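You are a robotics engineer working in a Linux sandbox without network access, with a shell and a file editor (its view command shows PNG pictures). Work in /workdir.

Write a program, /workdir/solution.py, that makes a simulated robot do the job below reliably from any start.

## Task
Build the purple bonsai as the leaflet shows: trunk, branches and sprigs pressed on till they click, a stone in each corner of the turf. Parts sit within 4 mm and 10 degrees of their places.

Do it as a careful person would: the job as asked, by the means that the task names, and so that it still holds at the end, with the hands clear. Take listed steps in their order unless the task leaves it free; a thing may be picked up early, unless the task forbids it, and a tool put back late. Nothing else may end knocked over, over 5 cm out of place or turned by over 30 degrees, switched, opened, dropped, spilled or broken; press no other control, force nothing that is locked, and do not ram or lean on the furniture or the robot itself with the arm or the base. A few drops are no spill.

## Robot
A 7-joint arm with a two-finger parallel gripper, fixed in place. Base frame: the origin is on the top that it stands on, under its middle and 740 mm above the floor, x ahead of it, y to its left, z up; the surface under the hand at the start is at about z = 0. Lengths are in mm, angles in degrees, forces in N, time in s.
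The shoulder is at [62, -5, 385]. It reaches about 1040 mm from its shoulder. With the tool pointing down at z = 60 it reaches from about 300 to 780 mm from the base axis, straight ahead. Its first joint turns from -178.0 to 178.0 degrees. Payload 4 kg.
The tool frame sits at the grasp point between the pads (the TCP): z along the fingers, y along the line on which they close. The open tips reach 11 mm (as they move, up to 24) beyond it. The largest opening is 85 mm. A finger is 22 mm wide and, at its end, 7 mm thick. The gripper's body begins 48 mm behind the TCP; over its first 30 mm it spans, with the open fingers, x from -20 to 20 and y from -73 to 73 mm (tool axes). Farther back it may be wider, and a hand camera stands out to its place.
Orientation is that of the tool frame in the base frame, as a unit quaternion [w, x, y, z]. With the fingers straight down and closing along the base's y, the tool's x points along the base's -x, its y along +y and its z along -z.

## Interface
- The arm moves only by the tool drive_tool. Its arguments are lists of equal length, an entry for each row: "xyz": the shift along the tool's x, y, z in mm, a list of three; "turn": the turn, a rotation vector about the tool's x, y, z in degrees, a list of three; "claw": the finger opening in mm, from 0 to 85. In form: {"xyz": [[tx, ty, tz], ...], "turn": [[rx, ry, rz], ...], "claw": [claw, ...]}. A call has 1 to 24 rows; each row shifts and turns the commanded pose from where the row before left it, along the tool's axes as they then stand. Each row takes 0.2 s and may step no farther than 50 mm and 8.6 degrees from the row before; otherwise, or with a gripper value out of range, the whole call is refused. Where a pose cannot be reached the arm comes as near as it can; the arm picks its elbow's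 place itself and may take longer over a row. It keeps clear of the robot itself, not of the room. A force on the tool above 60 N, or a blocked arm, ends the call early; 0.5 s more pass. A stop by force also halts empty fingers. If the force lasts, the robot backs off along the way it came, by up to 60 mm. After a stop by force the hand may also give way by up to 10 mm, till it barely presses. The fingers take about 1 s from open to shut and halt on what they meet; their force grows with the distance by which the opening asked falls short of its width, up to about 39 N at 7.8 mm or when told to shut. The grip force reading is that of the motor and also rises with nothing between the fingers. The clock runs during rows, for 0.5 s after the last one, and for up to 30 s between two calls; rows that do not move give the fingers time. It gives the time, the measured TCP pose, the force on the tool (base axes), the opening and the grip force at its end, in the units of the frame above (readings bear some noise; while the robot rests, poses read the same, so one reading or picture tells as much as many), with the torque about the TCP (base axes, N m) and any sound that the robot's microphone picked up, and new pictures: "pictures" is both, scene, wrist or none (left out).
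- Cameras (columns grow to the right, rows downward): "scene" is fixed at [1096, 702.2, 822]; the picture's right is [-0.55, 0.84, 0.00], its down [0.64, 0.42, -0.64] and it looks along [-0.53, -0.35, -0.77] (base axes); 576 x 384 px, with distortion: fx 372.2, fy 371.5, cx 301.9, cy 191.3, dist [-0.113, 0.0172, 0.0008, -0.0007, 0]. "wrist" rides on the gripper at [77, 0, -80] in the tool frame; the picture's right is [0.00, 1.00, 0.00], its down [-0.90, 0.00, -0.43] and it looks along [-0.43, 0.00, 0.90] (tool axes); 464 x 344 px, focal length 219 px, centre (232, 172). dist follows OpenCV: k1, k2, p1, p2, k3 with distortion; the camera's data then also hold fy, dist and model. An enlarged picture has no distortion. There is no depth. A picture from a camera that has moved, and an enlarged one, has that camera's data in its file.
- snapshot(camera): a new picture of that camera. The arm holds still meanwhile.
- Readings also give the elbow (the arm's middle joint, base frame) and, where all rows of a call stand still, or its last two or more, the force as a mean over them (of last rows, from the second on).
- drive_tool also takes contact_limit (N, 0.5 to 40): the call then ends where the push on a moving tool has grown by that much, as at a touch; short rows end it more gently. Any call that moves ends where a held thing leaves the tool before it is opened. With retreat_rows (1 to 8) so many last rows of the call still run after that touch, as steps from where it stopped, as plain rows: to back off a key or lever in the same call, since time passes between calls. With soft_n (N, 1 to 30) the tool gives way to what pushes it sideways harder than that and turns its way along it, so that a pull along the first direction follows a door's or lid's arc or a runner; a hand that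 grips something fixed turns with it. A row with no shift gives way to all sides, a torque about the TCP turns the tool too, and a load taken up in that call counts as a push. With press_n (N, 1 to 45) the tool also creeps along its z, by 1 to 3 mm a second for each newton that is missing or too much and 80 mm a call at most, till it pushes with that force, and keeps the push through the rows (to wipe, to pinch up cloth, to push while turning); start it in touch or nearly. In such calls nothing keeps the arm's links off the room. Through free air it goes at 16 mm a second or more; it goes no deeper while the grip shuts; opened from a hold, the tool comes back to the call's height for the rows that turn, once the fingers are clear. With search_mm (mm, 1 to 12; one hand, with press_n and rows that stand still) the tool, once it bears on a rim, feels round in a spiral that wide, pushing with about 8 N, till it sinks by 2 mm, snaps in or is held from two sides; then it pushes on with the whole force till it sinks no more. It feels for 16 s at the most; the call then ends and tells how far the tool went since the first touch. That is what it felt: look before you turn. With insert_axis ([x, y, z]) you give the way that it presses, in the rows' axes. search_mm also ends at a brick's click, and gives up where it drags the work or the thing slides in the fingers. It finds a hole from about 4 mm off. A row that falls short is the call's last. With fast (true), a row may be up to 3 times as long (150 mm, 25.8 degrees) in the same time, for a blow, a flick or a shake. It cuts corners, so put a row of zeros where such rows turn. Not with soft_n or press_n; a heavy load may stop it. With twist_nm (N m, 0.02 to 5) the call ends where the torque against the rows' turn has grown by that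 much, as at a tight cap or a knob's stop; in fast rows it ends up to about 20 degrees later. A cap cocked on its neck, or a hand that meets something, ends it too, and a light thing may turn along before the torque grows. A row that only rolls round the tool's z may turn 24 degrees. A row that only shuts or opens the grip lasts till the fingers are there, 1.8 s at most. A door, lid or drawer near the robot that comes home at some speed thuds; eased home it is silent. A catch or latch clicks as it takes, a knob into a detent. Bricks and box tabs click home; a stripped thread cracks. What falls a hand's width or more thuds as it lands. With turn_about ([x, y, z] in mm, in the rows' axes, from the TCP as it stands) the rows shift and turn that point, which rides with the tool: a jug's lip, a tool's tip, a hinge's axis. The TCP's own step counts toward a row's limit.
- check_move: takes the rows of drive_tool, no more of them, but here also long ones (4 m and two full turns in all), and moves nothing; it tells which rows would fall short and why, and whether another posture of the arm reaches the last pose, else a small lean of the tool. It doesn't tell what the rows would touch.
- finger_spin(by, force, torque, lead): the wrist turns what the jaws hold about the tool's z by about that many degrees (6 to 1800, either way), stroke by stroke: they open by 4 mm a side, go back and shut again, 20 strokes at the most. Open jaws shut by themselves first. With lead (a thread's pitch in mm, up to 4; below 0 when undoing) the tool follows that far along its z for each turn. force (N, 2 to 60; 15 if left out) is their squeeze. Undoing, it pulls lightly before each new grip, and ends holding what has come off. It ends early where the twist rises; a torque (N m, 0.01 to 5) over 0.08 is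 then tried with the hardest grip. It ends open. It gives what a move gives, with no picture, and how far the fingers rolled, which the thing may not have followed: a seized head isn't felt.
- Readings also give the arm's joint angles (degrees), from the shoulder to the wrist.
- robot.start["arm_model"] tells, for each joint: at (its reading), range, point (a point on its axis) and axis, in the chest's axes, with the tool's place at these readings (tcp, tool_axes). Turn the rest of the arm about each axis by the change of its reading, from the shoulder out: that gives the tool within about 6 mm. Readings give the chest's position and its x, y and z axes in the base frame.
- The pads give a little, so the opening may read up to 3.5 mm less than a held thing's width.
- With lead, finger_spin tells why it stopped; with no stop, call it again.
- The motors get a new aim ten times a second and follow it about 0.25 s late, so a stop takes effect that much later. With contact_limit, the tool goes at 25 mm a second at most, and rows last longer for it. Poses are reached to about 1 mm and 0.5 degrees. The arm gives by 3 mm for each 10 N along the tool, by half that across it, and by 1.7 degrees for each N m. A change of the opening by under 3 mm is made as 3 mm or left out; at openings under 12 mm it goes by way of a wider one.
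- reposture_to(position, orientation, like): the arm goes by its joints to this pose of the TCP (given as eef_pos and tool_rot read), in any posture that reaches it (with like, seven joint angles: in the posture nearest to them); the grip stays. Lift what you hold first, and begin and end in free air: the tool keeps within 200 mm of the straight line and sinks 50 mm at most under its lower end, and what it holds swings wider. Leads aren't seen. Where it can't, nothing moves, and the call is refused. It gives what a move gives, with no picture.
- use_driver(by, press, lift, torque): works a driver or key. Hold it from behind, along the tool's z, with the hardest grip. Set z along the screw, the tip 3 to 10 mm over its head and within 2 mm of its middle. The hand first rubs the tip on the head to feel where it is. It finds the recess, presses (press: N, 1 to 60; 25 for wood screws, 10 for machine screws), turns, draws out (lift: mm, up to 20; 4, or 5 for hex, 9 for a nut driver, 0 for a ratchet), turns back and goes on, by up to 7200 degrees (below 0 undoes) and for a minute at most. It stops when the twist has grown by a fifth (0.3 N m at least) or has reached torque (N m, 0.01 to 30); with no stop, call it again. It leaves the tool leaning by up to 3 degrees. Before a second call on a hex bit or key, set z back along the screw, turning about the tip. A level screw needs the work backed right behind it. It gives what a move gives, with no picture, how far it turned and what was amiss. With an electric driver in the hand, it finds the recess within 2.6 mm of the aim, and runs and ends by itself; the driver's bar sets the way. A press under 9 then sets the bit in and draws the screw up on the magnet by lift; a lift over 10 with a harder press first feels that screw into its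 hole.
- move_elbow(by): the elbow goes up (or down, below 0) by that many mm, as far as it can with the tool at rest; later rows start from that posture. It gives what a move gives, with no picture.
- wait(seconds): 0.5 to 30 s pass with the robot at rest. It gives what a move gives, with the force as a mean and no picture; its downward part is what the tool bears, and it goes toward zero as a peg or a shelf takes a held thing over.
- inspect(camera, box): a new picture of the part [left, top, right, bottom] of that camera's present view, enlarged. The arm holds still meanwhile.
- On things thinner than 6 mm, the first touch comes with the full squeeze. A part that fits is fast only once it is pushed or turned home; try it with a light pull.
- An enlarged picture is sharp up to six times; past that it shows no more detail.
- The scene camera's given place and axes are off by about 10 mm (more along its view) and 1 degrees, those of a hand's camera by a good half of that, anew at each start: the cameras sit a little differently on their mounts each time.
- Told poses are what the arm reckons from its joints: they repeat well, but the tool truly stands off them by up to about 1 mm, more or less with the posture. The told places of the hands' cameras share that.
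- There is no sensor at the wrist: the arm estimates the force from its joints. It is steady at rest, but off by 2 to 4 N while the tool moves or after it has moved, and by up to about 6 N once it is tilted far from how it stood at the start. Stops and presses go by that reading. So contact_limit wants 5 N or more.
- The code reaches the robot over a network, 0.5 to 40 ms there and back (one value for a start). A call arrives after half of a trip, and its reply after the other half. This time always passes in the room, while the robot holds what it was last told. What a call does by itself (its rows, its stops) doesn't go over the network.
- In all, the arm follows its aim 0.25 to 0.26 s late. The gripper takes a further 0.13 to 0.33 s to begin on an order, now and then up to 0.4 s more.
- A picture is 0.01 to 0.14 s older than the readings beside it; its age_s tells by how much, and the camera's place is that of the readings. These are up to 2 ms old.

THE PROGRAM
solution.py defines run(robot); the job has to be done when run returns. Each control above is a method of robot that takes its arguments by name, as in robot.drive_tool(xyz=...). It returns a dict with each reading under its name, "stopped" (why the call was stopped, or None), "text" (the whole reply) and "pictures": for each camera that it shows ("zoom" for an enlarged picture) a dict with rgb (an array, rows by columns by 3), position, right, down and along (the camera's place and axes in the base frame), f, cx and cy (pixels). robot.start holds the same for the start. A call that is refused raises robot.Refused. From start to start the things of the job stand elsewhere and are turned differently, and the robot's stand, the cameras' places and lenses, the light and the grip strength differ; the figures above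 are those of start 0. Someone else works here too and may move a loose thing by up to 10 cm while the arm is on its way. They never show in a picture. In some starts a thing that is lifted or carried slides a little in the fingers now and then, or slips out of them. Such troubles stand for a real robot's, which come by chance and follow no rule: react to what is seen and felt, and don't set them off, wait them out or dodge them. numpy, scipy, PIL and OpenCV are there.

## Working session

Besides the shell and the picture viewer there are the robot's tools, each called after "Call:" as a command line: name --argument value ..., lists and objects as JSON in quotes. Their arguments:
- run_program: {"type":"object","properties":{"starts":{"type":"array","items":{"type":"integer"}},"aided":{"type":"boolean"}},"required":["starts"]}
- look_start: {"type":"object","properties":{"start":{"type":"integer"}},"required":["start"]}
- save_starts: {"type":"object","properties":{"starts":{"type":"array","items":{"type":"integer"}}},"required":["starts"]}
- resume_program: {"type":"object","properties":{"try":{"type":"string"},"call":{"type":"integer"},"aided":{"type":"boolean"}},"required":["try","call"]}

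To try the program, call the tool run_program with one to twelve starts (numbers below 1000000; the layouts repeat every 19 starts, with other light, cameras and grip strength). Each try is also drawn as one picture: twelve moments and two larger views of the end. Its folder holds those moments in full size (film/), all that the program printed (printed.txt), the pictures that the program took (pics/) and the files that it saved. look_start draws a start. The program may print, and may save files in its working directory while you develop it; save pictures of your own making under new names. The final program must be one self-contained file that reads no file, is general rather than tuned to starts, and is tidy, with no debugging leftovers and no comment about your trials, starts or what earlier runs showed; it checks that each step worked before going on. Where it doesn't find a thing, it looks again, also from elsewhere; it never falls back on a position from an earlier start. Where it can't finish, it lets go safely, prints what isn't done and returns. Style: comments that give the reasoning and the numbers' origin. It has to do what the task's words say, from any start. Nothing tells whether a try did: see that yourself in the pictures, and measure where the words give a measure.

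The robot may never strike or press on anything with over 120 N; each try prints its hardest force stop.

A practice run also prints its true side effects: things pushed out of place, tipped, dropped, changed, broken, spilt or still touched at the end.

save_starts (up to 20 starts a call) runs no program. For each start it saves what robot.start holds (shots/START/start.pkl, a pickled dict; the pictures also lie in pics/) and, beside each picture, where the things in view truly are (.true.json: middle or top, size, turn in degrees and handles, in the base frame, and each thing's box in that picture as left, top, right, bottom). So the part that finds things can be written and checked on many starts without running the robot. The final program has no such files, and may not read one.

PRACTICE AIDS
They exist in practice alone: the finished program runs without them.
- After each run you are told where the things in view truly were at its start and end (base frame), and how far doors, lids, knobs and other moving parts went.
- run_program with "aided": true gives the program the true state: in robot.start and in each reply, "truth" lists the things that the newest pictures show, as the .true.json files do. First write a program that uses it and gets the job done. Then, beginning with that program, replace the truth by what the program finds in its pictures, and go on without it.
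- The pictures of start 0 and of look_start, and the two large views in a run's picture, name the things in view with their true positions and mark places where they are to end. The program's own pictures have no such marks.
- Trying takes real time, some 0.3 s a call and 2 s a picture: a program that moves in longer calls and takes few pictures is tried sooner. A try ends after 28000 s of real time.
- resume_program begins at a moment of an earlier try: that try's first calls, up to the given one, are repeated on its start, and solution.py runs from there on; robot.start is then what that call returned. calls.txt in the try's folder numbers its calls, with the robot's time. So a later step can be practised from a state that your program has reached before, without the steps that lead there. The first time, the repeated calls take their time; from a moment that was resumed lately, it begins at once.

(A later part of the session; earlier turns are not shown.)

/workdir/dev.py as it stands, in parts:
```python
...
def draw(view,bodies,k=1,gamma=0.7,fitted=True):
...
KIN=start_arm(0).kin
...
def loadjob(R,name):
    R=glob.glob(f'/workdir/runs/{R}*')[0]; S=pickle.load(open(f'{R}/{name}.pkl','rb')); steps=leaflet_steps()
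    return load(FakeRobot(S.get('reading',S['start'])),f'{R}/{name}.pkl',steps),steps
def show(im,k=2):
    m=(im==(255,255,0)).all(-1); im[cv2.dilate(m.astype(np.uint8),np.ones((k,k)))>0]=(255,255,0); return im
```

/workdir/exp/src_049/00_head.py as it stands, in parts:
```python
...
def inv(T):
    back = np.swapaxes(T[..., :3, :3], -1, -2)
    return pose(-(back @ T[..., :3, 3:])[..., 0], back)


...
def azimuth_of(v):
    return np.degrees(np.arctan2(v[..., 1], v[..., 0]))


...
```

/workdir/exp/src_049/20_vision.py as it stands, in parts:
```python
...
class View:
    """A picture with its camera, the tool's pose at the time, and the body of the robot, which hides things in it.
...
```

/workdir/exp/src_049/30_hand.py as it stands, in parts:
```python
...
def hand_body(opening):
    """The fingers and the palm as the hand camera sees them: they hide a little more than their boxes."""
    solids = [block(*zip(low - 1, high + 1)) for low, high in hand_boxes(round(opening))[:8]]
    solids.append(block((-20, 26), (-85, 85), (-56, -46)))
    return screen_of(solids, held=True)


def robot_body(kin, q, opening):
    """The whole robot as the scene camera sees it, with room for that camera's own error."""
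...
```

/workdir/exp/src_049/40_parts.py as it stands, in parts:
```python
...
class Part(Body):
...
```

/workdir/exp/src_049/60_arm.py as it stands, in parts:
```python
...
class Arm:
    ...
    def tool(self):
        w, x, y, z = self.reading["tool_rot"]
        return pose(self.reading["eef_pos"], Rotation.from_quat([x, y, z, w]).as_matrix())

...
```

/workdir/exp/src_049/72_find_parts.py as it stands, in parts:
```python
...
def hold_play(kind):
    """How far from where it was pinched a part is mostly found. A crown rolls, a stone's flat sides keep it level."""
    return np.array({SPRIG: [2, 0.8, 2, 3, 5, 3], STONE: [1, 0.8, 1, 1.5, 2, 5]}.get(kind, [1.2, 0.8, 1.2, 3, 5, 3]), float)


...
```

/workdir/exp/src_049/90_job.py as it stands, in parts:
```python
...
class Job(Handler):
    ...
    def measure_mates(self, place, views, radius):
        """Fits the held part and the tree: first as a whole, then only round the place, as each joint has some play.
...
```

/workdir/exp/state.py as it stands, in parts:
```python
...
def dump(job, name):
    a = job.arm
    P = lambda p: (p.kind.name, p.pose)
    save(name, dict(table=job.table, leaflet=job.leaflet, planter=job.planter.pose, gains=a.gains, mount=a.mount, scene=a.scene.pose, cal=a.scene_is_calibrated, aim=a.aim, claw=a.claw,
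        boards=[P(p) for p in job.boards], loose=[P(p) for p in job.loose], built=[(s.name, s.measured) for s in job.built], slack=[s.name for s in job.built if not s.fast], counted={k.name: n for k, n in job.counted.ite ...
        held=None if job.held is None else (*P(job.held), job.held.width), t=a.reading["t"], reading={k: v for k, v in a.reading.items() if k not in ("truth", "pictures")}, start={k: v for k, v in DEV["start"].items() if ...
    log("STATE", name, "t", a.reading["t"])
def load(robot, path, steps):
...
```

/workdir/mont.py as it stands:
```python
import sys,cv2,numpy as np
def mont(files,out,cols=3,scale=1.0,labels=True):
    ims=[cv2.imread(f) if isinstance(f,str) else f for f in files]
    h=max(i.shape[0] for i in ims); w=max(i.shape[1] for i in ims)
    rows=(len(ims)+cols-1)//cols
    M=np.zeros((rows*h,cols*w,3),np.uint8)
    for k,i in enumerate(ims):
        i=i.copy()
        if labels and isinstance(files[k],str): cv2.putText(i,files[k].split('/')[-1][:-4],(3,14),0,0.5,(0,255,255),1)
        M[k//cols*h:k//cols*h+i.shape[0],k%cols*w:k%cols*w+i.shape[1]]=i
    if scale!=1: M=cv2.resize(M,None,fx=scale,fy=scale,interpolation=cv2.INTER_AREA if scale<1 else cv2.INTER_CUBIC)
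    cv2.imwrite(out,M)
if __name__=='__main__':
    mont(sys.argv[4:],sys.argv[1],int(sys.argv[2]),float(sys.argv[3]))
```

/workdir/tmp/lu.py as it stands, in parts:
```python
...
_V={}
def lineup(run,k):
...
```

```bash
cd /workdir && awk '/===== short branch/,/===== forked/' runs/037_start70/log.txt | grep -v -E "dq|reposture|picture|route|wait" | sed -n '/line up/,$p' | cut -c1-175 | sed 's/joints allow.*\]//' | head -48; echo; awk '/===== trunk/,/===== long/' runs/040_start120/log.txt | grep -E "grip |in hand|line up|aimed|touch at|pushed to|sits|presses|check|pressed" | cut -c1-175 | tail -22; grep -n "def find_in_hand" -A42 src/72_find_parts.py; grep -n "def hold_play" -A8 src/*.py; grep -n "def nudged" -A8 src/00_head.py
```

```text
 843 line up: held [ 0.3  0.2 -0.4] [-0.5 -0.5  0.8] match 0.62 [43  7] target [ 0.9  0.1 -0.3] match 0.48 [89 69] doubt (3, 1.5) pic 130
 843    truth [494.0, 212.0, 203.0] -175.0 1 err [1.5 2.9 1.3] az -179 tilt 1
 843 aimed [0. 0. 0.]
 845 drive_tool {} -> t1014 [534.2, 215.7, 194.7] F[-1.3, 0.0, 1.0] w20.9 
 848 drive_tool {'contact_limit': 6} -> t1016 [533.3, 215.7, 189.3] F[-2.5, 0.6, 0.3] w20.9  | stopped in row 8: the 
 848 touch at [-0.5 -0.4 11.3]
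 850 drive_tool {'press_n': 7, 'insert_axis': [-0.030013465143684886, 0.02464141301977355, 0.9992457118619311]} -> t1018 [533.4, 215.9, 189.4] F[-4.7, -0.5, 7.5] w20.9 joints 
 850 pushed to [-0.4 -0.2 11.4]
 853 drive_tool {} -> t1020 [533.7, 215.8, 192.8] F[-1.8, 0.6, -0.1] w20.9 
 853 aimed [ 0.   0.5 -0.3]
 854 drive_tool {} -> t1021 [533.9, 217.0, 194.2] F[-1.3, 0.8, 0.0] w20.9 
 857 drive_tool {'contact_limit': 6} -> t1023 [534.3, 217.0, 190.1] F[-1.0, 0.2, 1.6] w20.9  | stopped in row 7: the 
 857 touch at [ 0.5  0.4 12.4]
 859 drive_tool {'press_n': 7, 'insert_axis': [-0.022407752650113036, 0.019958030495438293, 0.9995496834274497]} -> t1024 [534.3, 217.0, 190.1] F[-2.7, -0.4, 6.9] w20.9 joints
 859 pushed to [ 0.5  0.4 12.4]
 861 drive_tool {} -> t1026 [534.1, 216.9, 192.9] F[-1.5, 0.2, 0.7] w20.9 
 861 aimed [-1.5  0.5 -0.5]
 862 drive_tool {} -> t1027 [532.0, 217.2, 193.9] F[-0.8, -0.2, 2.0] w20.9 
 866 drive_tool {'contact_limit': 6} -> t1029 [533.0, 215.9, 188.7] F[-0.7, -0.4, 1.2] w20.9  | stopped in row 8: the
 866 touch at [ 0.7 -0.7 11.2]
 868 drive_tool {'press_n': 7, 'insert_axis': [-0.022385954099489125, 0.019978668609037225, 0.9995497595716111]} -> t1030 [533.2, 215.6, 183.8] F[-0.6, -3.1, 3.0] w20.9 joints
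 868 pushed to [ 0.9 -1.   6.3]
 870 drive_tool {'press_n': 11, 'insert_axis': [-0.02454891272809498, 0.018155549819204905, 0.9995337547550013]} -> t1032 [533.6, 216.0, 179.8] F[-1.8, -4.1, 9.0] w20.9 joints
 870 pushed to [ 1.3 -0.6  2.3]
 873 drive_tool {'press_n': 9, 'insert_axis': [-0.0228972575120995, 0.014000106061409553, 0.9996397914392431]} -> t1034 [533.6, 216.0, 179.8] F[-1.7, -4.1, 9.0] w20.9 joints a
 873 pressed 9 4.8 [0. 0. 0.]
 875 drive_tool {'press_n': 13, 'insert_axis': [-0.02488978894307446, 0.01416985009695371, 0.9995897727340946]} -> t1035 [533.6, 216.0, 179.7] F[-1.9, -4.3, 13.2] w20.9 joints
 875 pressed 13 4.7 [0. 0. 0.]
 878 drive_tool {'press_n': 17, 'insert_axis': [-0.02671172982913218, 0.01633239485095339, 0.9995097480104776]} -> t1037 [533.5, 216.0, 179.6] F[-2.9, -4.8, 16.7] w20.9 joints
 878 pressed 17 4.6 [ 0.  -0.1  0. ]
 880 drive_tool {'press_n': 22, 'insert_axis': [-0.02671172982913218, 0.01633239485095339, 0.9995097480104776]} -> t1038 [533.6, 216.4, 179.1] F[-4.3, -5.6, 21.3] w20.9 joints
 880 pressed 22 4.1 [-0.4 -0.3  0. ]
 882 drive_tool {'press_n': 28, 'insert_axis': [-0.02870392140187991, 0.016502003471683766, 0.9994517340910342]} -> t1039 [534.0, 215.9, 172.4] F[-4.4, -5.1, 21.9] w20.9 joint
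 882 pressed 28 -2.6 [-1.2 -0.8  0. ]
 883 drive_tool {} -> t1040 [534.0, 215.9, 172.4] F[0.2, -2.7, 8.4] w20.9 
 885 drive_tool {} -> t1041 [534.0, 215.9, 172.4] F[0.1, -4.1, 5.6] w20.9 
 887 drive_tool {} -> t1043 [533.9, 215.9, 172.3] F[-1.5, -1.0, 1.2] w25.7 
 888 drive_tool {} -> t1045 [530.2, 215.7, 241.7] F[-2.1, -0.2, -0.1] w25.7 
 889 drive_tool {} -> t1046 [530.2, 215.7, 241.6] F[-2.1, -0.2, -0.1] w0.0 
 890 drive_tool {} -> t1048 [530.2, 215.7, 241.6] F[-2.1, -0.2, -0.1] w30.0 
 896 check [-0.1 -0.1  0.3] [-0.   0.3  2.7] match 0.74 0.66 base [ 0.2  0.1 -0.4]
 896    truth [495.0, 213.0, 182.0] -176.0 0 err [0.  0.2 0.2] az -176 tilt 0
 896 tune scene [ 1.1 -0.   0.1] match 0.63 594
 896 STATE done6 t 1058.0
 896 ===== forked branch

 305 grip 1252 cost 4.9 width 21.0 z in part [-0.4 -0.6 -0.7] at [50.4 14.5 94.8] z [ 0.4 -0.5 -0.8]
 314    in hand tries 1 score 0.66
 314 in hand [-0.3 -1.4 -0.6] [ 0.9 -0.8  0.7] match 0.68 134
 326    in hand tries 1 score 0.55
 326 in hand [ 0.4  0.2 -0.4] [-0.5  0.5 -0.4] match 0.56 135
 328 line up: held [ 0.3  0.2 -0.2] [-0.4  0.4 -0.2] match 0.56 [122  93] target [-1.1 -0.8 -1.3] match 0.00 [0 0] doubt (3, 1.5) pic 64
 328 aimed [ 0.  0. -0.]
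 332 touch at [ 0.2  0.1 15.9]
 333 pushed to [ 0.4  0.5 15.8]
 335 aimed [ 1.5  0.  -0.5]
 338 touch at [-0.4  0.  16.1]
 340 pushed to [0.3 0.4 8.3]
 341 pushed to [-0.8  0.8  1.8]
 343 picture 66 sits f219
 343    in hand tries 1 score 0.59
 343 sits True 2.3 1.7
 348 presses [1.2 1.2 1.2 1.2] 37
 360 pressed 8 12.0 [0. 0. 0.]
 361 pressed 14 11.4 [0.1 0.1 0. ]
 363 pressed 20 10.9 [0.  0.1 0. ]
 375 check [-0.4 -0.3  0.1] [ 0.1 -0.3 -2.2] match 0.54 0.90 presence 0.95 base [-0.3  0.1  0. ]
257:def find_in_hand(held, view, opening):
258-    """The pads centre a part, but it may roll between them, turn or slide. If it is not found near where it is
259-    thought to be, fits start from farther and farther off."""
260-    kind, play, pinch = held.kind, hold_play(held.kind), np.array([0, 0, tip_depth(opening) - 9])
261-    if kind is SPRIG:
262-        held.shape = sprig_shape(min(opening / 40, 1))
263-        held.pose = pose(held.pose[:3, 3], frame_zy(held.pose[:3, 2], EY))
264-        pinch = apply(held.pose, CROWN)
265-    if kind is STONE and opening < 29:  # it has turned its narrow side to the pads
266-        across = held.pose[:3, 1] * np.sign(held.pose[1, 1])
267-        held.pose = nudged(held.pose, np.r_[0, -held.middle[1], 0, np.degrees(np.cross(across, EY))], held.middle)
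268-    random, trials = np.random.default_rng(0), []
269-    for count, scatter in ((1, 0), (8, 1), (20, 2)):
270-        nudges = scatter * random.normal(size=(count, 6)) * play * [1.5, 0.4, 1.5, 1.7, 1.7, 1.7]
271-        starts = [nudged(held.pose, six, pinch) for six in nudges]
272-        if scatter == 1 and kind in BLACK_KINDS:
273-            starts += swung_poses(held, view, pinch)
274-        for start in starts:
275-            trial = Body(held.shape, start, max(1, scatter) * play, True, apply(inv(start), pinch))
276-            fit([trial], [view], (6, 5, 4, 3, 2, 1.2, 0.8, 0.6))
277-            moved = np.r_[apply(trial.pose @ inv(held.pose), pinch) - pinch, rotvec(trial.pose[:3, :3] @ held.pose[:3, :3].T)] / play
278-            filled = view.probe("stem", apply(trial.placed(view), STEM_PROBES)).mean() if kind is SPRIG else 1  # or it lies on leaves
279-            trials.append((trial.match * min(trial.seen / 14, 1) - 0.015 * norm(moved) - 2 * max(0.3 - filled, 0), trial))
280-        score, best = max(trials, key=lambda trial: trial[0])
281-        if score > (0.65 if kind is SPRIG else 0.5):
282-            break
283-    log("   in hand tries", len(trials), "score %.2f" % score)  # DEV
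284-    if score > 0.25:
285-        held.pose, held.pivot = best.pose, best.pivot
286-    held.match, held.seen = best.match, best.seen
287-    return score > 0.25
288-
289-
290-def find_stem(scene, held, eye):
291-    """Slides the end of a held sprig's stem along the line of sight from another eye, till its outline parts stem
292-    colour from the rest in the scene camera's picture. Returns that shift, or None. Nothing counts as hidden here,
293-    as the rough shape of the hand would often cover a stem that does show."""
294-    view, at = copy(scene), held.placed(scene)
295-    view.screens, view.masks = [], {}
296-    o = outline(view, [Body(Shape([("lilac", held.shape.solids[0][1])]), at)], 2)
297-    if o is None:
298-        return None
299-    low, sight = apply(inv(at), o["point"])[:, 2] < 9, unit(at[:3, 3] - eye)
src/72_find_parts.py:227:def hold_play(kind):
src/72_find_parts.py-228-    """How far from where it was pinched a part is mostly found. A crown rolls, a stone's flat sides keep it level."""
src/72_find_parts.py-229-    return np.array({SPRIG: [2, 0.8, 2, 3, 5, 3], STONE: [1, 0.8, 1, 1.5, 2, 5]}.get(kind, [1.2, 0.8, 1.2, 3, 5, 3]), float)
src/72_find_parts.py-230-
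src/72_find_parts.py-231-
src/72_find_parts.py-232-def presence(part, views):
src/72_find_parts.py-233-    """From -1 to 1, how well the views show a part where it is thought to be."""
src/72_find_parts.py-234-    if part.kind is STONE:
src/72_find_parts.py-235-        twin = Part(STONE, part.pose, (1, 1, 0.5, 1, 1, 3))
70:def nudged(T, six, about=None):
71-    """T shifted by six[:3] and turned by six[3:] (base axes) about a point, by default its origin."""
72-    about = T[:3, 3] if about is None else about
73-    turn = rot(six[3:6])
74-    return pose(turn @ (T[:3, 3] - about) + about + six[:3], turn @ T[:3, :3])
75-
76-
77-def frame_zy(z, y):
78-    """Axes with this z, and y as near to the given one as can be."""
```

```bash
cd /workdir && python - <<'EOF'
import re,glob,numpy as np
E={}
for f in sorted(glob.glob('/workdir/runs/03[3-8]*/log.txt')):
    txt=open(f).read()
    for m in re.finditer(r'===== (trunk|long branch|short branch|forked branch)\n(.*?)(?= ===== |\Z)',txt,re.S):
        for tag in ('line up: held','check ','in hand \['):
            for t in re.finditer(tag+r'[^\n]*\n *\d+ +truth \[[^\]]+\] (\S+) (\S+) err \[[^\]]+\] az (\S+) tilt (\S+)',m.group(2)):
                if float(t.group(4))<8: E.setdefault((tag,m.group(1)),[]).append((float(t.group(3))-float(t.group(1))+45)%90-45)
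for k,v in sorted(E.items()): print(k,len(v),np.round(np.mean(v),2),np.round(np.std(v),2),np.round(sorted(v),1).tolist())
EOF
sed -n '/^class Body/,/^def fit_across/p' src/20_vision.py
```

```text
('check ', 'forked branch') 23 -0.09 0.41 [-1.0, -1.0, -1.0, 0.0, 0.0, 0.0, 0.0, 0.0, 0.0, 0.0, 0.0, 0.0, 0.0, 0.0, 0.0, 0.0, 0.0, 0.0, 0.0, 0.0, 0.0, 0.0, 1.0]
('check ', 'long branch') 31 0.13 0.87 [-1.0, -1.0, -1.0, -1.0, -1.0, 0.0, 0.0, 0.0, 0.0, 0.0, 0.0, 0.0, 0.0, 0.0, 0.0, 0.0, 0.0, 0.0, 0.0, 0.0, 0.0, 0.0, 0.0, 0.0, 0.0, 0.0, 1.0, 1.0, 2.0, 2.0, 3.0]
('check ', 'short branch') 22 0.05 0.21 [0.0, 0.0, 0.0, 0.0, 0.0, 0.0, 0.0, 0.0, 0.0, 0.0, 0.0, 0.0, 0.0, 0.0, 0.0, 0.0, 0.0, 0.0, 0.0, 0.0, 0.0, 1.0]
('check ', 'trunk') 22 0.73 0.62 [0.0, 0.0, 0.0, 0.0, 0.0, 0.0, 0.0, 0.0, 1.0, 1.0, 1.0, 1.0, 1.0, 1.0, 1.0, 1.0, 1.0, 1.0, 1.0, 1.0, 2.0, 2.0]
('in hand \\[', 'forked branch') 25 0.28 0.96 [-1.0, -1.0, -1.0, -1.0, 0.0, 0.0, 0.0, 0.0, 0.0, 0.0, 0.0, 0.0, 0.0, 0.0, 0.0, 0.0, 0.0, 0.0, 1.0, 1.0, 1.0, 1.0, 2.0, 2.0, 3.0]
('in hand \\[', 'long branch') 56 -0.32 1.07 [-4.0, -4.0, -4.0, -3.0, -1.0, -1.0, -1.0, -1.0, -1.0, -1.0, -1.0, -1.0, 0.0, 0.0, 0.0, 0.0, 0.0, 0.0, 0.0, 0.0, 0.0, 0.0, 0.0, 0.0, 0.0, 0.0, 0.0, 0.0, 0.0, 0.0, 0.0, 0.0, 0.0, 0.0, 0.0, 0.0, 0.0, 0.0, 0.0, 0.0, 0.0, 0.0, 0.0, 0.0, 0.0, 0.0, 0.0, 0.0, 0.0, 0.0, 0.0, 1.0, 1.0, 1.0, 1.0, 1.0]
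('in hand \\[', 'short branch') 46 -0.22 0.78 [-3.0, -3.0, -2.0, -1.0, -1.0, -1.0, -1.0, -1.0, 0.0, 0.0, 0.0, 0.0, 0.0, 0.0, 0.0, 0.0, 0.0, 0.0, 0.0, 0.0, 0.0, 0.0, 0.0, 0.0, 0.0, 0.0, 0.0, 0.0, 0.0, 0.0, 0.0, 0.0, 0.0, 0.0, 0.0, 0.0, 0.0, 0.0, 0.0, 0.0, 0.0, 0.0, 0.0, 1.0, 1.0, 1.0]
('in hand \\[', 'trunk') 25 0.52 0.81 [-1.0, -1.0, -1.0, 0.0, 0.0, 0.0, 0.0, 0.0, 0.0, 0.0, 0.0, 1.0, 1.0, 1.0, 1.0, 1.0, 1.0, 1.0, 1.0, 1.0, 1.0, 1.0, 1.0, 2.0, 2.0]
('line up: held', 'forked branch') 23 -0.09 0.97 [-1.0, -1.0, -1.0, -1.0, -1.0, -1.0, -1.0, -1.0, 0.0, 0.0, 0.0, 0.0, 0.0, 0.0, 0.0, 0.0, 0.0, 0.0, 0.0, 0.0, 1.0, 2.0, 3.0]
('line up: held', 'long branch') 24 -0.08 1.04 [-4.0, -2.0, -1.0, 0.0, 0.0, 0.0, 0.0, 0.0, 0.0, 0.0, 0.0, 0.0, 0.0, 0.0, 0.0, 0.0, 0.0, 0.0, 0.0, 1.0, 1.0, 1.0, 1.0, 1.0]
('line up: held', 'short branch') 22 -0.05 0.98 [-4.0, -1.0, 0.0, 0.0, 0.0, 0.0, 0.0, 0.0, 0.0, 0.0, 0.0, 0.0, 0.0, 0.0, 0.0, 0.0, 0.0, 0.0, 1.0, 1.0, 1.0, 1.0]
('line up: held', 'trunk') 22 0.32 0.55 [-1.0, 0.0, 0.0, 0.0, 0.0, 0.0, 0.0, 0.0, 0.0, 0.0, 0.0, 0.0, 0.0, 0.0, 1.0, 1.0, 1.0, 1.0, 1.0, 1.0, 1.0, 1.0]
class Body:
    """A shape at a pose: in the base frame or, if held, in the tool frame. A fit may move it by about `play`
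    (three shifts, three turns, one standard deviation, along its frame's parent axes); None keeps it still."""

    def __init__(self, shape, at, play=None, held=False, pivot=(0, 0, 0)):
        self.shape, self.pose, self.held, self.pivot = shape, at, held, np.array(pivot, float)
        self.play = None if play is None else np.array(play, float)
        self.focus = np.inf  # only the outline within this distance of the pivot counts
        self.match, self.seen, self.seen_in = 0.0, 0, []

    def placed(self, view):
        return view.tool @ self.pose if self.held else self.pose


def screen_of(solids, at=np.eye(4), held=False):
    return Body(Shape([("hidden", corners) for corners in solids]), at, held=held)


def paint(view, bodies):
    """Paints the pieces of the bodies and the view's screens from far to near. Returns the picture of piece numbers
    (-1: none) and the pieces as (body number, piece number, colour, corners, pixels, outline's corner numbers)."""
    pieces = []
    for number, body in enumerate(bodies + view.screens):
        T = body.placed(view)
        for index, (colour, corners) in enumerate(body.shape.pieces(apply(inv(T), view.pose[:3, 3]))):
            colour = colour if number < len(bodies) else COLOURS.index("hidden")
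            corners = apply(T, corners)
            pixels, depth = view.project(corners)
            if depth.min() > 5 and (pixels.max(0) > 0).all() and (pixels.min(0) < view.size).all():
                hull = cv2.convexHull(pixels.astype(np.float32), returnPoints=False)[:, 0]
                pieces.append((norm(corners - view.pose[:3, 3]).max(), (number, index, colour, corners, pixels, hull)))
    pieces = [piece for _, piece in sorted(pieces, key=lambda p: -p[0])]
    label = np.full(view.size[::-1], -1, np.int32)
    for k, (_, _, _, _, pixels, hull) in enumerate(pieces):
        cv2.fillConvexPoly(label, np.round(np.clip(pixels[hull], -3e4, 3e4) * 16).astype(np.int32), k, shift=4)
    return label, pieces


def outline(view, bodies, spacing=4.0):
    """Points along the visible outlines, a few pixels apart, as a dict of arrays; None if there are none."""
    label, pieces = paint(view, bodies)
    rows = []
    for k, (number, index, colour, corners, pixels, hull) in enumerate(pieces):
        if COLOURS[colour] in ("hidden", "leaves") or len(hull) < 3:
            continue
        after = np.roll(hull, -1)
        side = pixels[after] - pixels[hull]
        length = norm(side)
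        ends = np.cumsum(length)
        along = np.arange((k * 0.618 % 1) * spacing, ends[-1], spacing)
        edge = np.searchsorted(ends, along)
        share = 1 - (ends[edge] - along) / np.maximum(length[edge], 1e-9)
        rows.append(np.column_stack([
            corners[hull[edge]] + share[:, None] * (corners[after[edge]] - corners[hull[edge]]),
            unit(side[edge, ::-1] * [1, -1]), np.tile([number, index, colour], (len(edge), 1)),
            hull[edge], after[edge], share]))
    if not rows:
        return None
    rows = np.vstack(rows)
    rows = rows[view.shows(rows[:, :3], 5)]
    pixels, normal, colour = view.project(rows[:, :3])[0], rows[:, 3:5], rows[:, 7]
    colour_of = np.array([p[2] for p in pieces] + [-1])

    def colour_at(offset):
        u, v = np.round(pixels + offset * normal).astype(int).T
        return colour_of[label[v, u]]

    # Only edges count that have the piece's colour on their inside and another one outside.
    outside, hidden = colour_at(1.6), COLOURS.index("hidden")
    keep = (colour_at(-1.2) == colour) & (outside != hidden) & (outside != colour) & (colour_at(3.5) != colour)
    keep &= (outside != COLOURS.index("leaves")) | (colour == COLOURS.index("lilac"))
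    if not keep.any():
        return None
    rows, mixes = rows[keep], np.array(list(COLOUR_MIX.values()))
    return dict(point=rows[:, :3], normal=rows[:, 3:5], body=rows[:, 5].astype(int), piece=rows[:, 6].astype(int),
                **{name: rows[:, 7] == COLOURS.index(name) for name in ("black", "stone", "lilac")},
                mix=mixes[rows[:, 7].astype(int)] - mixes[outside[keep]], corners=rows[:, 8:10].astype(int), share=rows[:, 10])


def stem_colour(view, pixels, outward, distances):
    """The stem's mask at these distances beyond some edge pixels; outward is 1 mm across the edge."""
    return np.array([sample(view.mask("stem"), pixels + distance * outward, 0) for distance in distances])


def stem_step(view, pixels, outward):
    """From -2 to 2, how well these pixels part stem colour from the rest."""
    return np.mean(stem_colour(view, pixels, outward, (-0.5, -1.2, -2.5)) - stem_colour(view, pixels, outward, (0.5, 1.2, 2.5)), 0)


def measure_outline(view, bodies, reach):
    """The outline's points, each with how far outside it (pixels, within reach mm) the picture has its edge,
    how clear that edge is (0 to 1) and how that distance changes as the point moves (pixels per mm)."""
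    o = outline(view, bodies)
    if o is None:
        return None
    pixels, depth = view.project(o["point"])
    o["scale"] = view.focal[0] / depth
    step = np.maximum(reach * o["scale"] / 10, 0.4)
    ticks = np.arange(-12, 13)
    spots = pixels[:, None] + (step[:, None] * ticks)[..., None] * o["normal"][:, None]
    line = sample(view.rgb, spots)

    def fall(profile):
        return np.pad(profile[:, :-4] + profile[:, 1:-3] - profile[:, 3:-1] - profile[:, 4:], ((0, 0), (2, 2)), "edge") / 2

    drop = fall(np.einsum("nkc,nc->nk", line, o["mix"]))
    r, g, b = (line[o["stone"]] + 5).transpose(2, 0, 1)
    drop[o["stone"]] = 250 * fall(b / np.maximum(r, g)) + 0.3 * np.abs(fall(g))
    rows = o["black"] | o["stone"]  # the turf's blades have edges all over, but a part has no turf just inside its own
    inside = spots[rows] - (np.maximum(2.5 * o["scale"], 3.5)[:, None] * o["normal"])[rows, None]
    drop[rows] *= 1 - np.maximum(sample(view.mask("turf"), inside, 0), 0)
    if o["lilac"].any():
        # Leaves have edges of hue all over, but only a stem has its own colour on the inside. Before a wall of that
        # same colour, it shows by its brightness.
        r, g, b = (line[o["lilac"]] + 8).transpose(2, 0, 1)
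        hue, light = 200 * np.abs(fall((r + b) / 2 / g)), np.abs(fall(g))
        edges = view, spots[o["lilac"]], (o["scale"][:, None] * o["normal"])[o["lilac"], None]
        drop[o["lilac"]] = ((hue + np.minimum(0.4 * light, 3 * hue)) * np.clip(stem_step(*edges), 0, 1)
                            + 1.5 * light * (stem_colour(*edges, (1.5, 4, 7, 10, 14)).min(0) > 0))
    best = np.clip(np.argmax(drop * np.exp(-0.5 * (ticks / 9) ** 2), 1), 3, 21)
    left, middle, right = (drop[np.arange(len(best)), best + k] for k in (-1, 0, 1))
    fine = np.clip(0.5 * (right - left) / np.maximum(2 * middle - left - right, 1e-3), -1, 1)
    o["offset"] = (ticks[best] + fine) * step
    o["clear"] = np.clip((middle / np.minimum(step / 0.7, 1) - 8) / 30, 0, 1)  # grain makes drops of up to 8 levels
    slope = np.sum(o["normal"] * (pixels - view.centre) / view.focal, 1)
    o["pull"] = o["scale"][:, None] * (np.column_stack([o["normal"], -slope]) @ view.pose[:3, :3].T)
    return o


def twist_rows(o, rows, about, axes=np.eye(3)):
    """How the offsets of these rows change with a shift (mm) and a turn (degrees) about a point, along given axes."""
    pull = o["pull"][rows]
    return np.hstack([pull @ axes, np.radians(np.cross(o["point"][rows] - about, pull)) @ axes])


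def fit(bodies, views, reaches=(3, 2, 1.2, 0.8, 0.6), mount=None):
    """Moves the bodies till their outlines lie on the pictures' edges, searching less far in each round.
    Each view's camera may give a little. With a mount, that is fitted too and returned."""
    count = len(bodies)
    first_view = 6 * count + 6
    # Blur fattens a view's outlines by some 0.4 pixels, and a grip makes a sprig's stem look up to 0.6 mm leaner.
    play = np.concatenate([np.full(6, 1e-4) if b.play is None else b.play for b in bodies]
                          + [MOUNT_PLAY if mount is not None else np.full(6, 1e-4)]
                          + [np.r_[view.play, 0.4, 0.6] for view in views])
    state = np.zeros(len(play))
    starts, tools = [b.pose for b in bodies], [v.tool for v in views]
    cameras = [v.pose for v in views]
    first_mount = mount
    for view in views:
        view.pose = view.pose if mount is None or view.fixed else view.tool @ mount
    for reach in list(reaches) + [None]:
        H, g = np.diag(play ** -2.0), -state / play ** 2
        good, seen = np.zeros((2, len(views), count))
        for k, view in enumerate(views):
            o = measure_outline(view, bodies, reach or reaches[-1])
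            if o is None:
                continue
            J = np.zeros((len(o["offset"]), len(play)))
            column, counts = first_view + 8 * k, np.ones(len(J), bool)
            for number, body in enumerate(bodies):
                rows, pivot = o["body"] == number, apply(body.placed(view), body.pivot)
                counts[rows] = norm(o["point"][rows] - pivot) < body.focus
                J[rows, 6 * number:6 * number + 6] = twist_rows(o, rows, pivot, view.tool[:3, :3] if body.held else np.eye(3))
                if view.fixed or not body.held:
                    J[rows, column:column + 6] = -twist_rows(o, rows, (cameras[k] if view.fixed else tools[k])[:3, 3])
                J[rows, column + 7] = body.held * o["lilac"][rows] * o["scale"][rows]
            if not view.fixed:
                J[:, 6 * count:first_view] = -twist_rows(o, slice(None), view.pose[:3, 3], view.tool[:3, :3])
            J[:, column + 6] = np.hypot(1, 0.6 * o["scale"])  # the models too are fat or lean, by some 0.2 mm
            error = o["offset"] - J[:, column + 6:column + 8] @ state[column + 6:column + 8]
            width = np.maximum(0.3 * (reach or reaches[-1]) * o["scale"], 0.5)
            weight = counts * o["clear"] / (1 + (error / width) ** 2) ** 2 / np.maximum(width, 1.0) ** 2
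            H += J.T @ (J * weight[:, None])
            g += J.T @ (weight * error)
            np.add.at(good[k], o["body"], counts & (o["clear"] > 0.2) & (np.abs(error) < np.maximum(0.55 * o["scale"], 0.9)))
            np.add.at(seen[k], o["body"], counts)
        if reach is None:
            break
        state += np.linalg.solve(H, g)
        for number, body in enumerate(bodies):
            body.pose = nudged(starts[number], state[6 * number:6 * number + 6], apply(starts[number], body.pivot))
        if mount is not None:
            mount = nudged(first_mount, state[6 * count:first_view])
        for k, view in enumerate(views):
            give = state[first_view + 8 * k:]
            if view.fixed:
                view.pose = nudged(cameras[k], give)
            else:
                view.tool = nudged(tools[k], give)
                view.pose = view.tool @ (inv(tools[k]) @ cameras[k] if mount is None else mount)
    for number, body in enumerate(bodies):
        body.seen, body.seen_in = int(seen[:, number].sum()), good[:, number].astype(int)
        body.match = good[:, number].sum() / max(body.seen, 1)
    DEV["H"] = H  # DEV
    for view, tool, camera in zip(views, tools, cameras):
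        view.fitted = view.pose
        view.tool, view.pose = tool, camera if mount is None or view.fixed else tool @ mount
    return mount


def fit_across(bodies, view, reaches):<stdin>:6: SyntaxWarning: invalid escape sequence '\['
```

```bash
cd /workdir && cat tmp/b2.py | head -70; grep -n "^def " dev.py; cat > tmp/t77.py <<'EOF'
import re,glob,pickle,numpy as np
C=[]
for f in sorted(glob.glob('/workdir/runs/0[34]*/log.txt')):
    txt=open(f).read()
    for m in re.finditer(r'===== (trunk|long branch|short branch|forked branch)\n(.*?)(?= ===== |\Z)',txt,re.S):
        for t in re.finditer(r'line up: held[^\n]* match ([\d.]+) \[([^\]]+)\] target[^\n]* pic (\d+)\n *\d+ +truth \[[^\]]+\] (\S+) (\S+) err \[[^\]]+\] az (\S+) tilt (\S+)',m.group(2)):
            e=(float(t.group(6))-float(t.group(4))+45)%90-45
            C.append((f.split('/')[3],m.group(1),int(t.group(3)),float(t.group(4)),e,t.group(1),t.group(2)))
pickle.dump(C,open('/workdir/tmp/t77.pkl','wb')); print(len(C))
for c in C:
    if abs(c[4])>1: print(c)
EOF
python tmp/t77.py
```

```text
import sys; sys.path.insert(0,'tmp')
from lu import *
import lu,dev
def build():
    C=pickle.load(open('tmp/cases.pkl','rb'))
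    for c in C:
        job,step,L,views=lineup(c['run'],c['k'])
        c['L']=L; c['meta']=[dict(v.meta,rgb=v.rgb.astype(np.uint8)) for v in views]; lu._V[c['run']].clear()
    pickle.dump(C,open('tmp/cases2.pkl','wb'))
if not os.path.exists('tmp/cases2.pkl') or os.path.getmtime('tmp/cases2.pkl')<os.path.getmtime('tmp/cases.pkl'): build()
CASES=pickle.load(open('tmp/cases2.pkl','rb')); JOBS={}
def setup(c,newscene=True):
    if c['run'] not in JOBS: JOBS[c['run']]=loadjob(c['run'],'bench')
    job,steps=JOBS[c['run']]; L=c['L']; job.planter.pose=c['planter'].copy(); job.built=[]
    for s in steps: s.measured=None
    for name,seat in L['built']:
        s=[s for s in steps if s.name==name][0]; s.measured=seat; job.built.append(s)
    step=[s for s in steps if s.name==L['step']][0]
    h=Part(step.kind,L['held'].copy(),hold_play(step.kind)); h.held=True; h.pivot=L['pivot']; h.shape=sprig_shape(min(L['opening']/40,1)); job.held=h
    m,n=(dict(x,gains=g) for x,g in zip(c['meta'],GAINS.get('/workdir/runs/'+c['run'],(1,1)))); w=View(m,hand_body(m['opening']),m['tool'],inv(m['tool'])@m['pose']); s=View(n,robot_body(KIN,n['q'],n['opening']),n['arm_tool']); s.pose=c['scene'] if newscene else n['pose']
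    job.arm.mount=inv(w.tool)@w.pose; w.number=c['k']
    return job,step,L,[w,s]
def evaluate(f=None,verbose=0,newscene=True,name='',only=None):
    E=[];S=[]; t0=time.time()
    for c in CASES:
        if only and (c['run'][-2:],c['k']) not in only: continue
        job,step,L,views=setup(c,newscene)
        t,doubt=(f or Job.measure_mates)(job,L['place'],views,30); h=job.held; h.seen_in=np.r_[h.seen_in[0],10*(doubt[0]<3)]; t.seen_in=np.r_[t.seen_in[0],0]
        H=(t.pose if t.match>0.3 else job.planter.pose)@L['place']@inv(h.pose)
        # position of the stem's end when the tool is where it clicked
        e=apply(c['click'],h.pose[:3,3])-((t.pose if t.match>0.3 else job.planter.pose)@L['place'])[:3,3]
        los=unit(apply(views[0].tool,h.pose[:3,3])-views[0].pose[:3,3]); a=unit(los*[1,1,0]); sl=unit(apply(views[0].tool,h.pose[:3,3])-views[1].pose[:3,3])
        E.append([e@a,e@np.cross(UP,a),e[2]]); S.append([h.seen_in[1],t.seen_in[1],h.seen_in[0],t.seen_in[0],angle_between(los,sl)])
        if verbose and norm(e[:2])>=verbose: print('  ',c['run'][1:3]+'/'+c['run'][9:],c['k'],'' if c['sure'] else '?',np.array(E[-1]).round(1),h.seen_in,t.seen_in,'losz %.2f'%los[2],'ang %.0f'%angle_between(los,sl),'w%.0f'%L['opening'],'dh %.1f'%((apply(views[0].tool,h.pose[:3,3])-apply(views[0].tool,L['held'][:3,3]))@los),((t.pose-job.planter.pose)@L['place'])[:3,3].round(1))
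    E=np.array(E); r=norm(E[:,:2]); print(name,'rms',np.sqrt((E**2).mean(0)),'med %.2f'%np.median(r),'>1.5/3/6:',(r>1.5).sum(),(r>3).sum(),(r>6).sum(),'of',len(E),'scene ok',(np.array(S)[:,0]>=7).sum(),'%.0fs'%(time.time()-t0))
    return E,np.array(S)
if __name__=='__main__':
    evaluate(verbose=float(sys.argv[1]) if sys.argv[1:] else 0,name='src')
7:def logview(p,mount=None,bias=0):
11:def draw(view,bodies,k=1,gamma=0.7,fitted=True):
25:def six(M,N=None): 
28:def baviews(R,tags):
35:def shapefit(make,theta,sigma,sets,reaches,extra=None,hand=hand_body,view_play=ARM_PLAY,verbose=True):
73:def rect(v,T,xr,yr,res,grid=10,gamma=1):
80:def tri(views,pix):
85:def lines(im,view,pts,col=(0,255,255),closed=True,k=1):
91:def start_arm(n): return Arm(FakeRobot(pickle.load(open(f'/workdir/shots/{n}/start.pkl','rb'))))
93:def truth(n):
99:def runviews(R,mount=None,only=None):
110:def survey(n,R=None):
114:def resumed(R):
132:def loadjob(R,name):
135:def show(im,k=2):
151
('030_start2', 'forked branch', 116, 178.0, 2.0, '0.64', '65 23')
('031_start27', 'trunk', 72, 175.0, 2.0, '0.42', '189  49')
('031_start33', 'trunk', 68, 177.0, 3.0, '0.40', '148  57')
('032_start28', 'trunk', 77, -104.0, 6.0, '0.32', '125  39')
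('032_start28', 'short branch', 110, -98.0, -2.0, '0.73', '65 18')
('032_start29', 'short branch', 106, -179.0, -2.0, '0.51', '47 10')
('032_start35', 'short branch', 96, -179.0, -2.0, '0.53', '126  76')
('033_start48', 'forked branch', 110, 178.0, 2.0, '0.65', '73  6')
('034_start51', 'long branch', 90, -174.0, -2.0, '0.45', '83 38')
('037_start61', 'long branch', 81, -176.0, -4.0, '0.49', '81 74')
('037_start67', 'forked branch', 111, 177.0, 3.0, '0.78', '69 14')
('037_start70', 'short branch', 130, -175.0, -4.0, '0.62', '43  7')
```

```bash
cd /workdir && cat tmp/lu.py; sed -n 11,24p dev.py; sed -n 99,109p dev.py; ls runs/037_start70/lineup* | head -3
```

```text
from dev import *
_V={}
def lineup(run,k):
    R=glob.glob(f'/workdir/runs/{run}*')[0]
    if run not in _V: _V[run]=resumed(run)
    V=_V[run]; L=pickle.load(open(f'{R}/lineup{k}.pkl','rb'))
    job,steps=loadjob(run,'bench')
    job.planter.pose=L['planter']; job.built=[]
    for name,seat in L['built']:
        s=[s for s in steps if s.name==name][0]; s.measured=seat; job.built.append(s)
    step=[s for s in steps if s.name==L['step']][0]
    h=Part(step.kind,L['held'],hold_play(step.kind)); h.held=True; h.pivot=L['pivot']
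    if step.kind is SPRIG: h.shape=sprig_shape(min(L['opening']/40,1))
    job.held=h
    views=[copy(V[k]),copy(V[k+1])]
    return job,step,L,views
if __name__=='__main__':
    ims=[]
    for k in map(int,sys.argv[2:]):
        job,step,L,views=lineup(sys.argv[1],k)
        t,_=job.measure_mates(L['place'],views,30)
        print(k,L['opening'],job.held.pose[:3,3]-L['held'][:3,3],job.held.seen_in,t.seen_in, 'los',unit(apply(views[0].tool,job.held.pose[:3,3])-views[0].pose[:3,3]),unit(apply(views[0].tool,job.held.pose[:3,3])-views[1].pose[:3,3]))
        row=[]
        for v in views:
            im=show(draw(v,[job.held,t]))
            if v.fixed:
                u=v.project(apply(L['planter']@L['place'],[0,0,19]))[0].astype(int); im=cv2.resize(np.pad(im,((200,200),(200,200),(0,0)))[u[1]+200-86:u[1]+200+86,u[0]+200-116:u[0]+200+116],(464,344),interpolation=cv2.INTER_CUBIC)
            row.append(im)
        ims.append(np.hstack(row))
    cv2.imwrite('tmp/a.png',np.vstack(ims))
def draw(view,bodies,k=1,gamma=0.7,fitted=True):
    keep=view.pose,view.tool
    if fitted and hasattr(view,'fitted'):
        if not view.fixed: view.tool=view.fitted@inv(view.pose)@view.tool
        view.pose=view.fitted
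    im=(255*(np.minimum(view.rgb[...,::-1],255)/255)**gamma).astype(np.uint8)
    im=cv2.resize(im,None,fx=k,fy=k,interpolation=cv2.INTER_CUBIC)
    o=outline(view,bodies,3)
    if o is not None:
        for u in view.project(o['point'])[0]:
            u=(u+.5)*k-.5; im[int(round(u[1])),int(round(u[0]))]=(255,255,0)
            if k>1: im[int(round(u[1])),int(round(u[0]))-1]=(255,255,0)
    view.pose,view.tool=keep
    return im
def runviews(R,mount=None,only=None):
    R=glob.glob(f'/workdir/runs/{R}*')[0] if not R.startswith('/') else R
    M=pickle.load(open(R+'/views.pkl','rb')); F=sorted([f for f in glob.glob(R+'/pics/*.png') if int(os.path.basename(f).split('_')[0])>0],key=lambda f:int(os.path.basename(f).split('_')[0])); V=[]
    for k,(m,f) in enumerate(zip(M,F)):
        if only is not None and k+1 not in only: V.append(None); continue
        p=dict(m,rgb=cv2.imread(f)[...,::-1])
        if m['tool'] is None: v=View(p,robot_body(KIN,m['q'],m['opening']),m['arm_tool']); v.pose=m['pose']
        else: v=View(p,hand_body(m['opening']),m['tool'],inv(m['tool'])@m['pose'] if mount is None else mount)
        v.tag=m['tag']; v.number=k+1; v.meta=m; V.append(v)
    return V
SURV={0:'010_start0',3:'010_start3',6:'010_start6',9:'009_start9',10:'010_start10',12:'010_start12',16:'010_start16',18:'010_start18'}
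runs/037_start70/lineup101.pkl
runs/037_start70/lineup130.pkl
runs/037_start70/lineup145.pkl
```

```bash
cd /workdir && cat > tmp/t78.py <<'EOF'
import sys; sys.path[:0]=['/workdir','/workdir/tmp']
from lu import *
import lu
C=pickle.load(open('tmp/t77.pkl','rb')); out=[]
for c in C:
    run,name,k,yaw,e=c[:5]
    if not os.path.exists(f'/workdir/runs/{run}/lineup{k}.pkl'): continue
    for r in list(lu._V):
        if r!=run: del lu._V[r]
    try: job,step,L,views=lineup(run,k)
    except Exception as x: print(run,repr(x)[:80]); continue
    out.append(dict(run=run,name=name,k=k,yaw=yaw,e=e,L=L,meta=[dict(v.meta,rgb=v.rgb.astype(np.uint8)) for v in views]))
pickle.dump(out,open('tmp/yaw.pkl','wb')); print(len(out)); print(out[-1]['L']['truth'] and [t for t in out[-1]['L']['truth'] if 'branch' in t['name']][:1])
EOF
timeout 570 python tmp/t78.py 2>&1 | tail -8; cat > tmp/y1.py <<'EOF'
import sys; sys.path[:0]=['/workdir','/workdir/tmp']
from dev import *
import dev,os
dev.log=lambda *a:None
CASES=pickle.load(open('/workdir/tmp/yaw.pkl','rb')); JOBS={}
def setup(c):
    if c['run'] not in JOBS: JOBS[c['run']]=loadjob(c['run'],'bench')
    job,steps=JOBS[c['run']]; L=c['L']; job.planter.pose=L['planter'].copy(); job.built=[]
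    for s in steps: s.measured=None
    for name,seat in L['built']:
        s=[s for s in steps if s.name==name][0]; s.measured=seat; job.built.append(s)
    step=[s for s in steps if s.name==L['step']][0]
    h=Part(step.kind,L['held'].copy(),hold_play(step.kind)); h.held=True; h.pivot=L['pivot']; job.held=h
    m,n=(dict(x,gains=np.ones(3)) for x in c['meta']); w=View(m,hand_body(m['opening']),m['tool'],inv(m['tool'])@m['pose']); s=View(n,robot_body(KIN,n['q'],n['opening']),n['arm_tool']); s.pose=n['pose']
    job.arm.mount=inv(w.tool)@w.pose; w.number=c['k']
    return job,step,L,[w,s]
def err(c,job,views): return (azimuth_of((views[0].tool@job.held.pose)[:3,0])-c['yaw']+45)%90-45
if __name__=='__main__':
    ims=[];E=[]
    for c in CASES:
        job,step,L,views=setup(c); e0=err(c,job,views)
        t,_=job.measure_mates(L['place'],views,60); e=err(c,job,views); E.append((e0,e))
        if abs(e)>1.6:
            print(c['run'],c['name'],c['k'],'%.1f -> %.1f'%(e0,e),job.held.seen_in,'%.2f'%job.held.match,'tool z',views[0].tool[:3,2].round(1))
            ims.append(np.hstack([cv2.resize(show(draw(v,[job.held])),(w,290),interpolation=cv2.INTER_AREA) for v,w in zip(views,(390,435))]))
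    print(np.std(E,0).round(2))
    if len(ims)%2: ims.append(0*ims[0])
    cv2.imwrite('/workdir/tmp/a.png',np.vstack([np.hstack(ims[i:i+2]) for i in range(0,len(ims),2)]))
EOF
timeout 500 python tmp/y1.py
```

```text
151
[{'name': 'long branch', 'centre': [664.0, 219.0, 163.0], 'size': [116.0, 80.0, 74.0], 'yaw': -178.0, 'tilt': 0, 'foot_top_z': [126.0, 200.0]}]
030_start2 forked branch 116 2.8 -> 2.1 [70 24] 0.61 tool z [-0.  -0.2 -1. ]
031_start27 trunk 72 2.1 -> 1.8 [186  95] 0.48 tool z [-0.3  0.8 -0.6]
031_start33 trunk 68 3.1 -> 3.0 [151  66] 0.42 tool z [ 0.2  0.7 -0.7]
032_start28 trunk 77 5.4 -> 6.0 [125  42] 0.33 tool z [-0.3  0.8 -0.5]
032_start29 short branch 106 -1.4 -> -1.8 [44  7] 0.45 tool z [ 0. -0. -1.]
032_start35 short branch 96 -2.1 -> -2.2 [133  67] 0.53 tool z [-0.4  0.8 -0.4]
033_start48 forked branch 110 2.1 -> 2.1 [71  6] 0.63 tool z [-0.  -0.2 -1. ]
034_start51 long branch 90 -2.9 -> -1.9 [88 34] 0.44 tool z [ 0.3  0.5 -0.8]
037_start61 long branch 81 -3.5 -> -3.8 [80 74] 0.48 tool z [ 0.4  0.5 -0.8]
037_start67 forked branch 111 3.0 -> 2.9 [69 14] 0.78 tool z [-0.  -0.2 -1. ]
037_start70 short branch 130 -3.1 -> -4.0 [43  7] 0.63 tool z [ 0.  0. -1.]
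[1.21 0.99]
```

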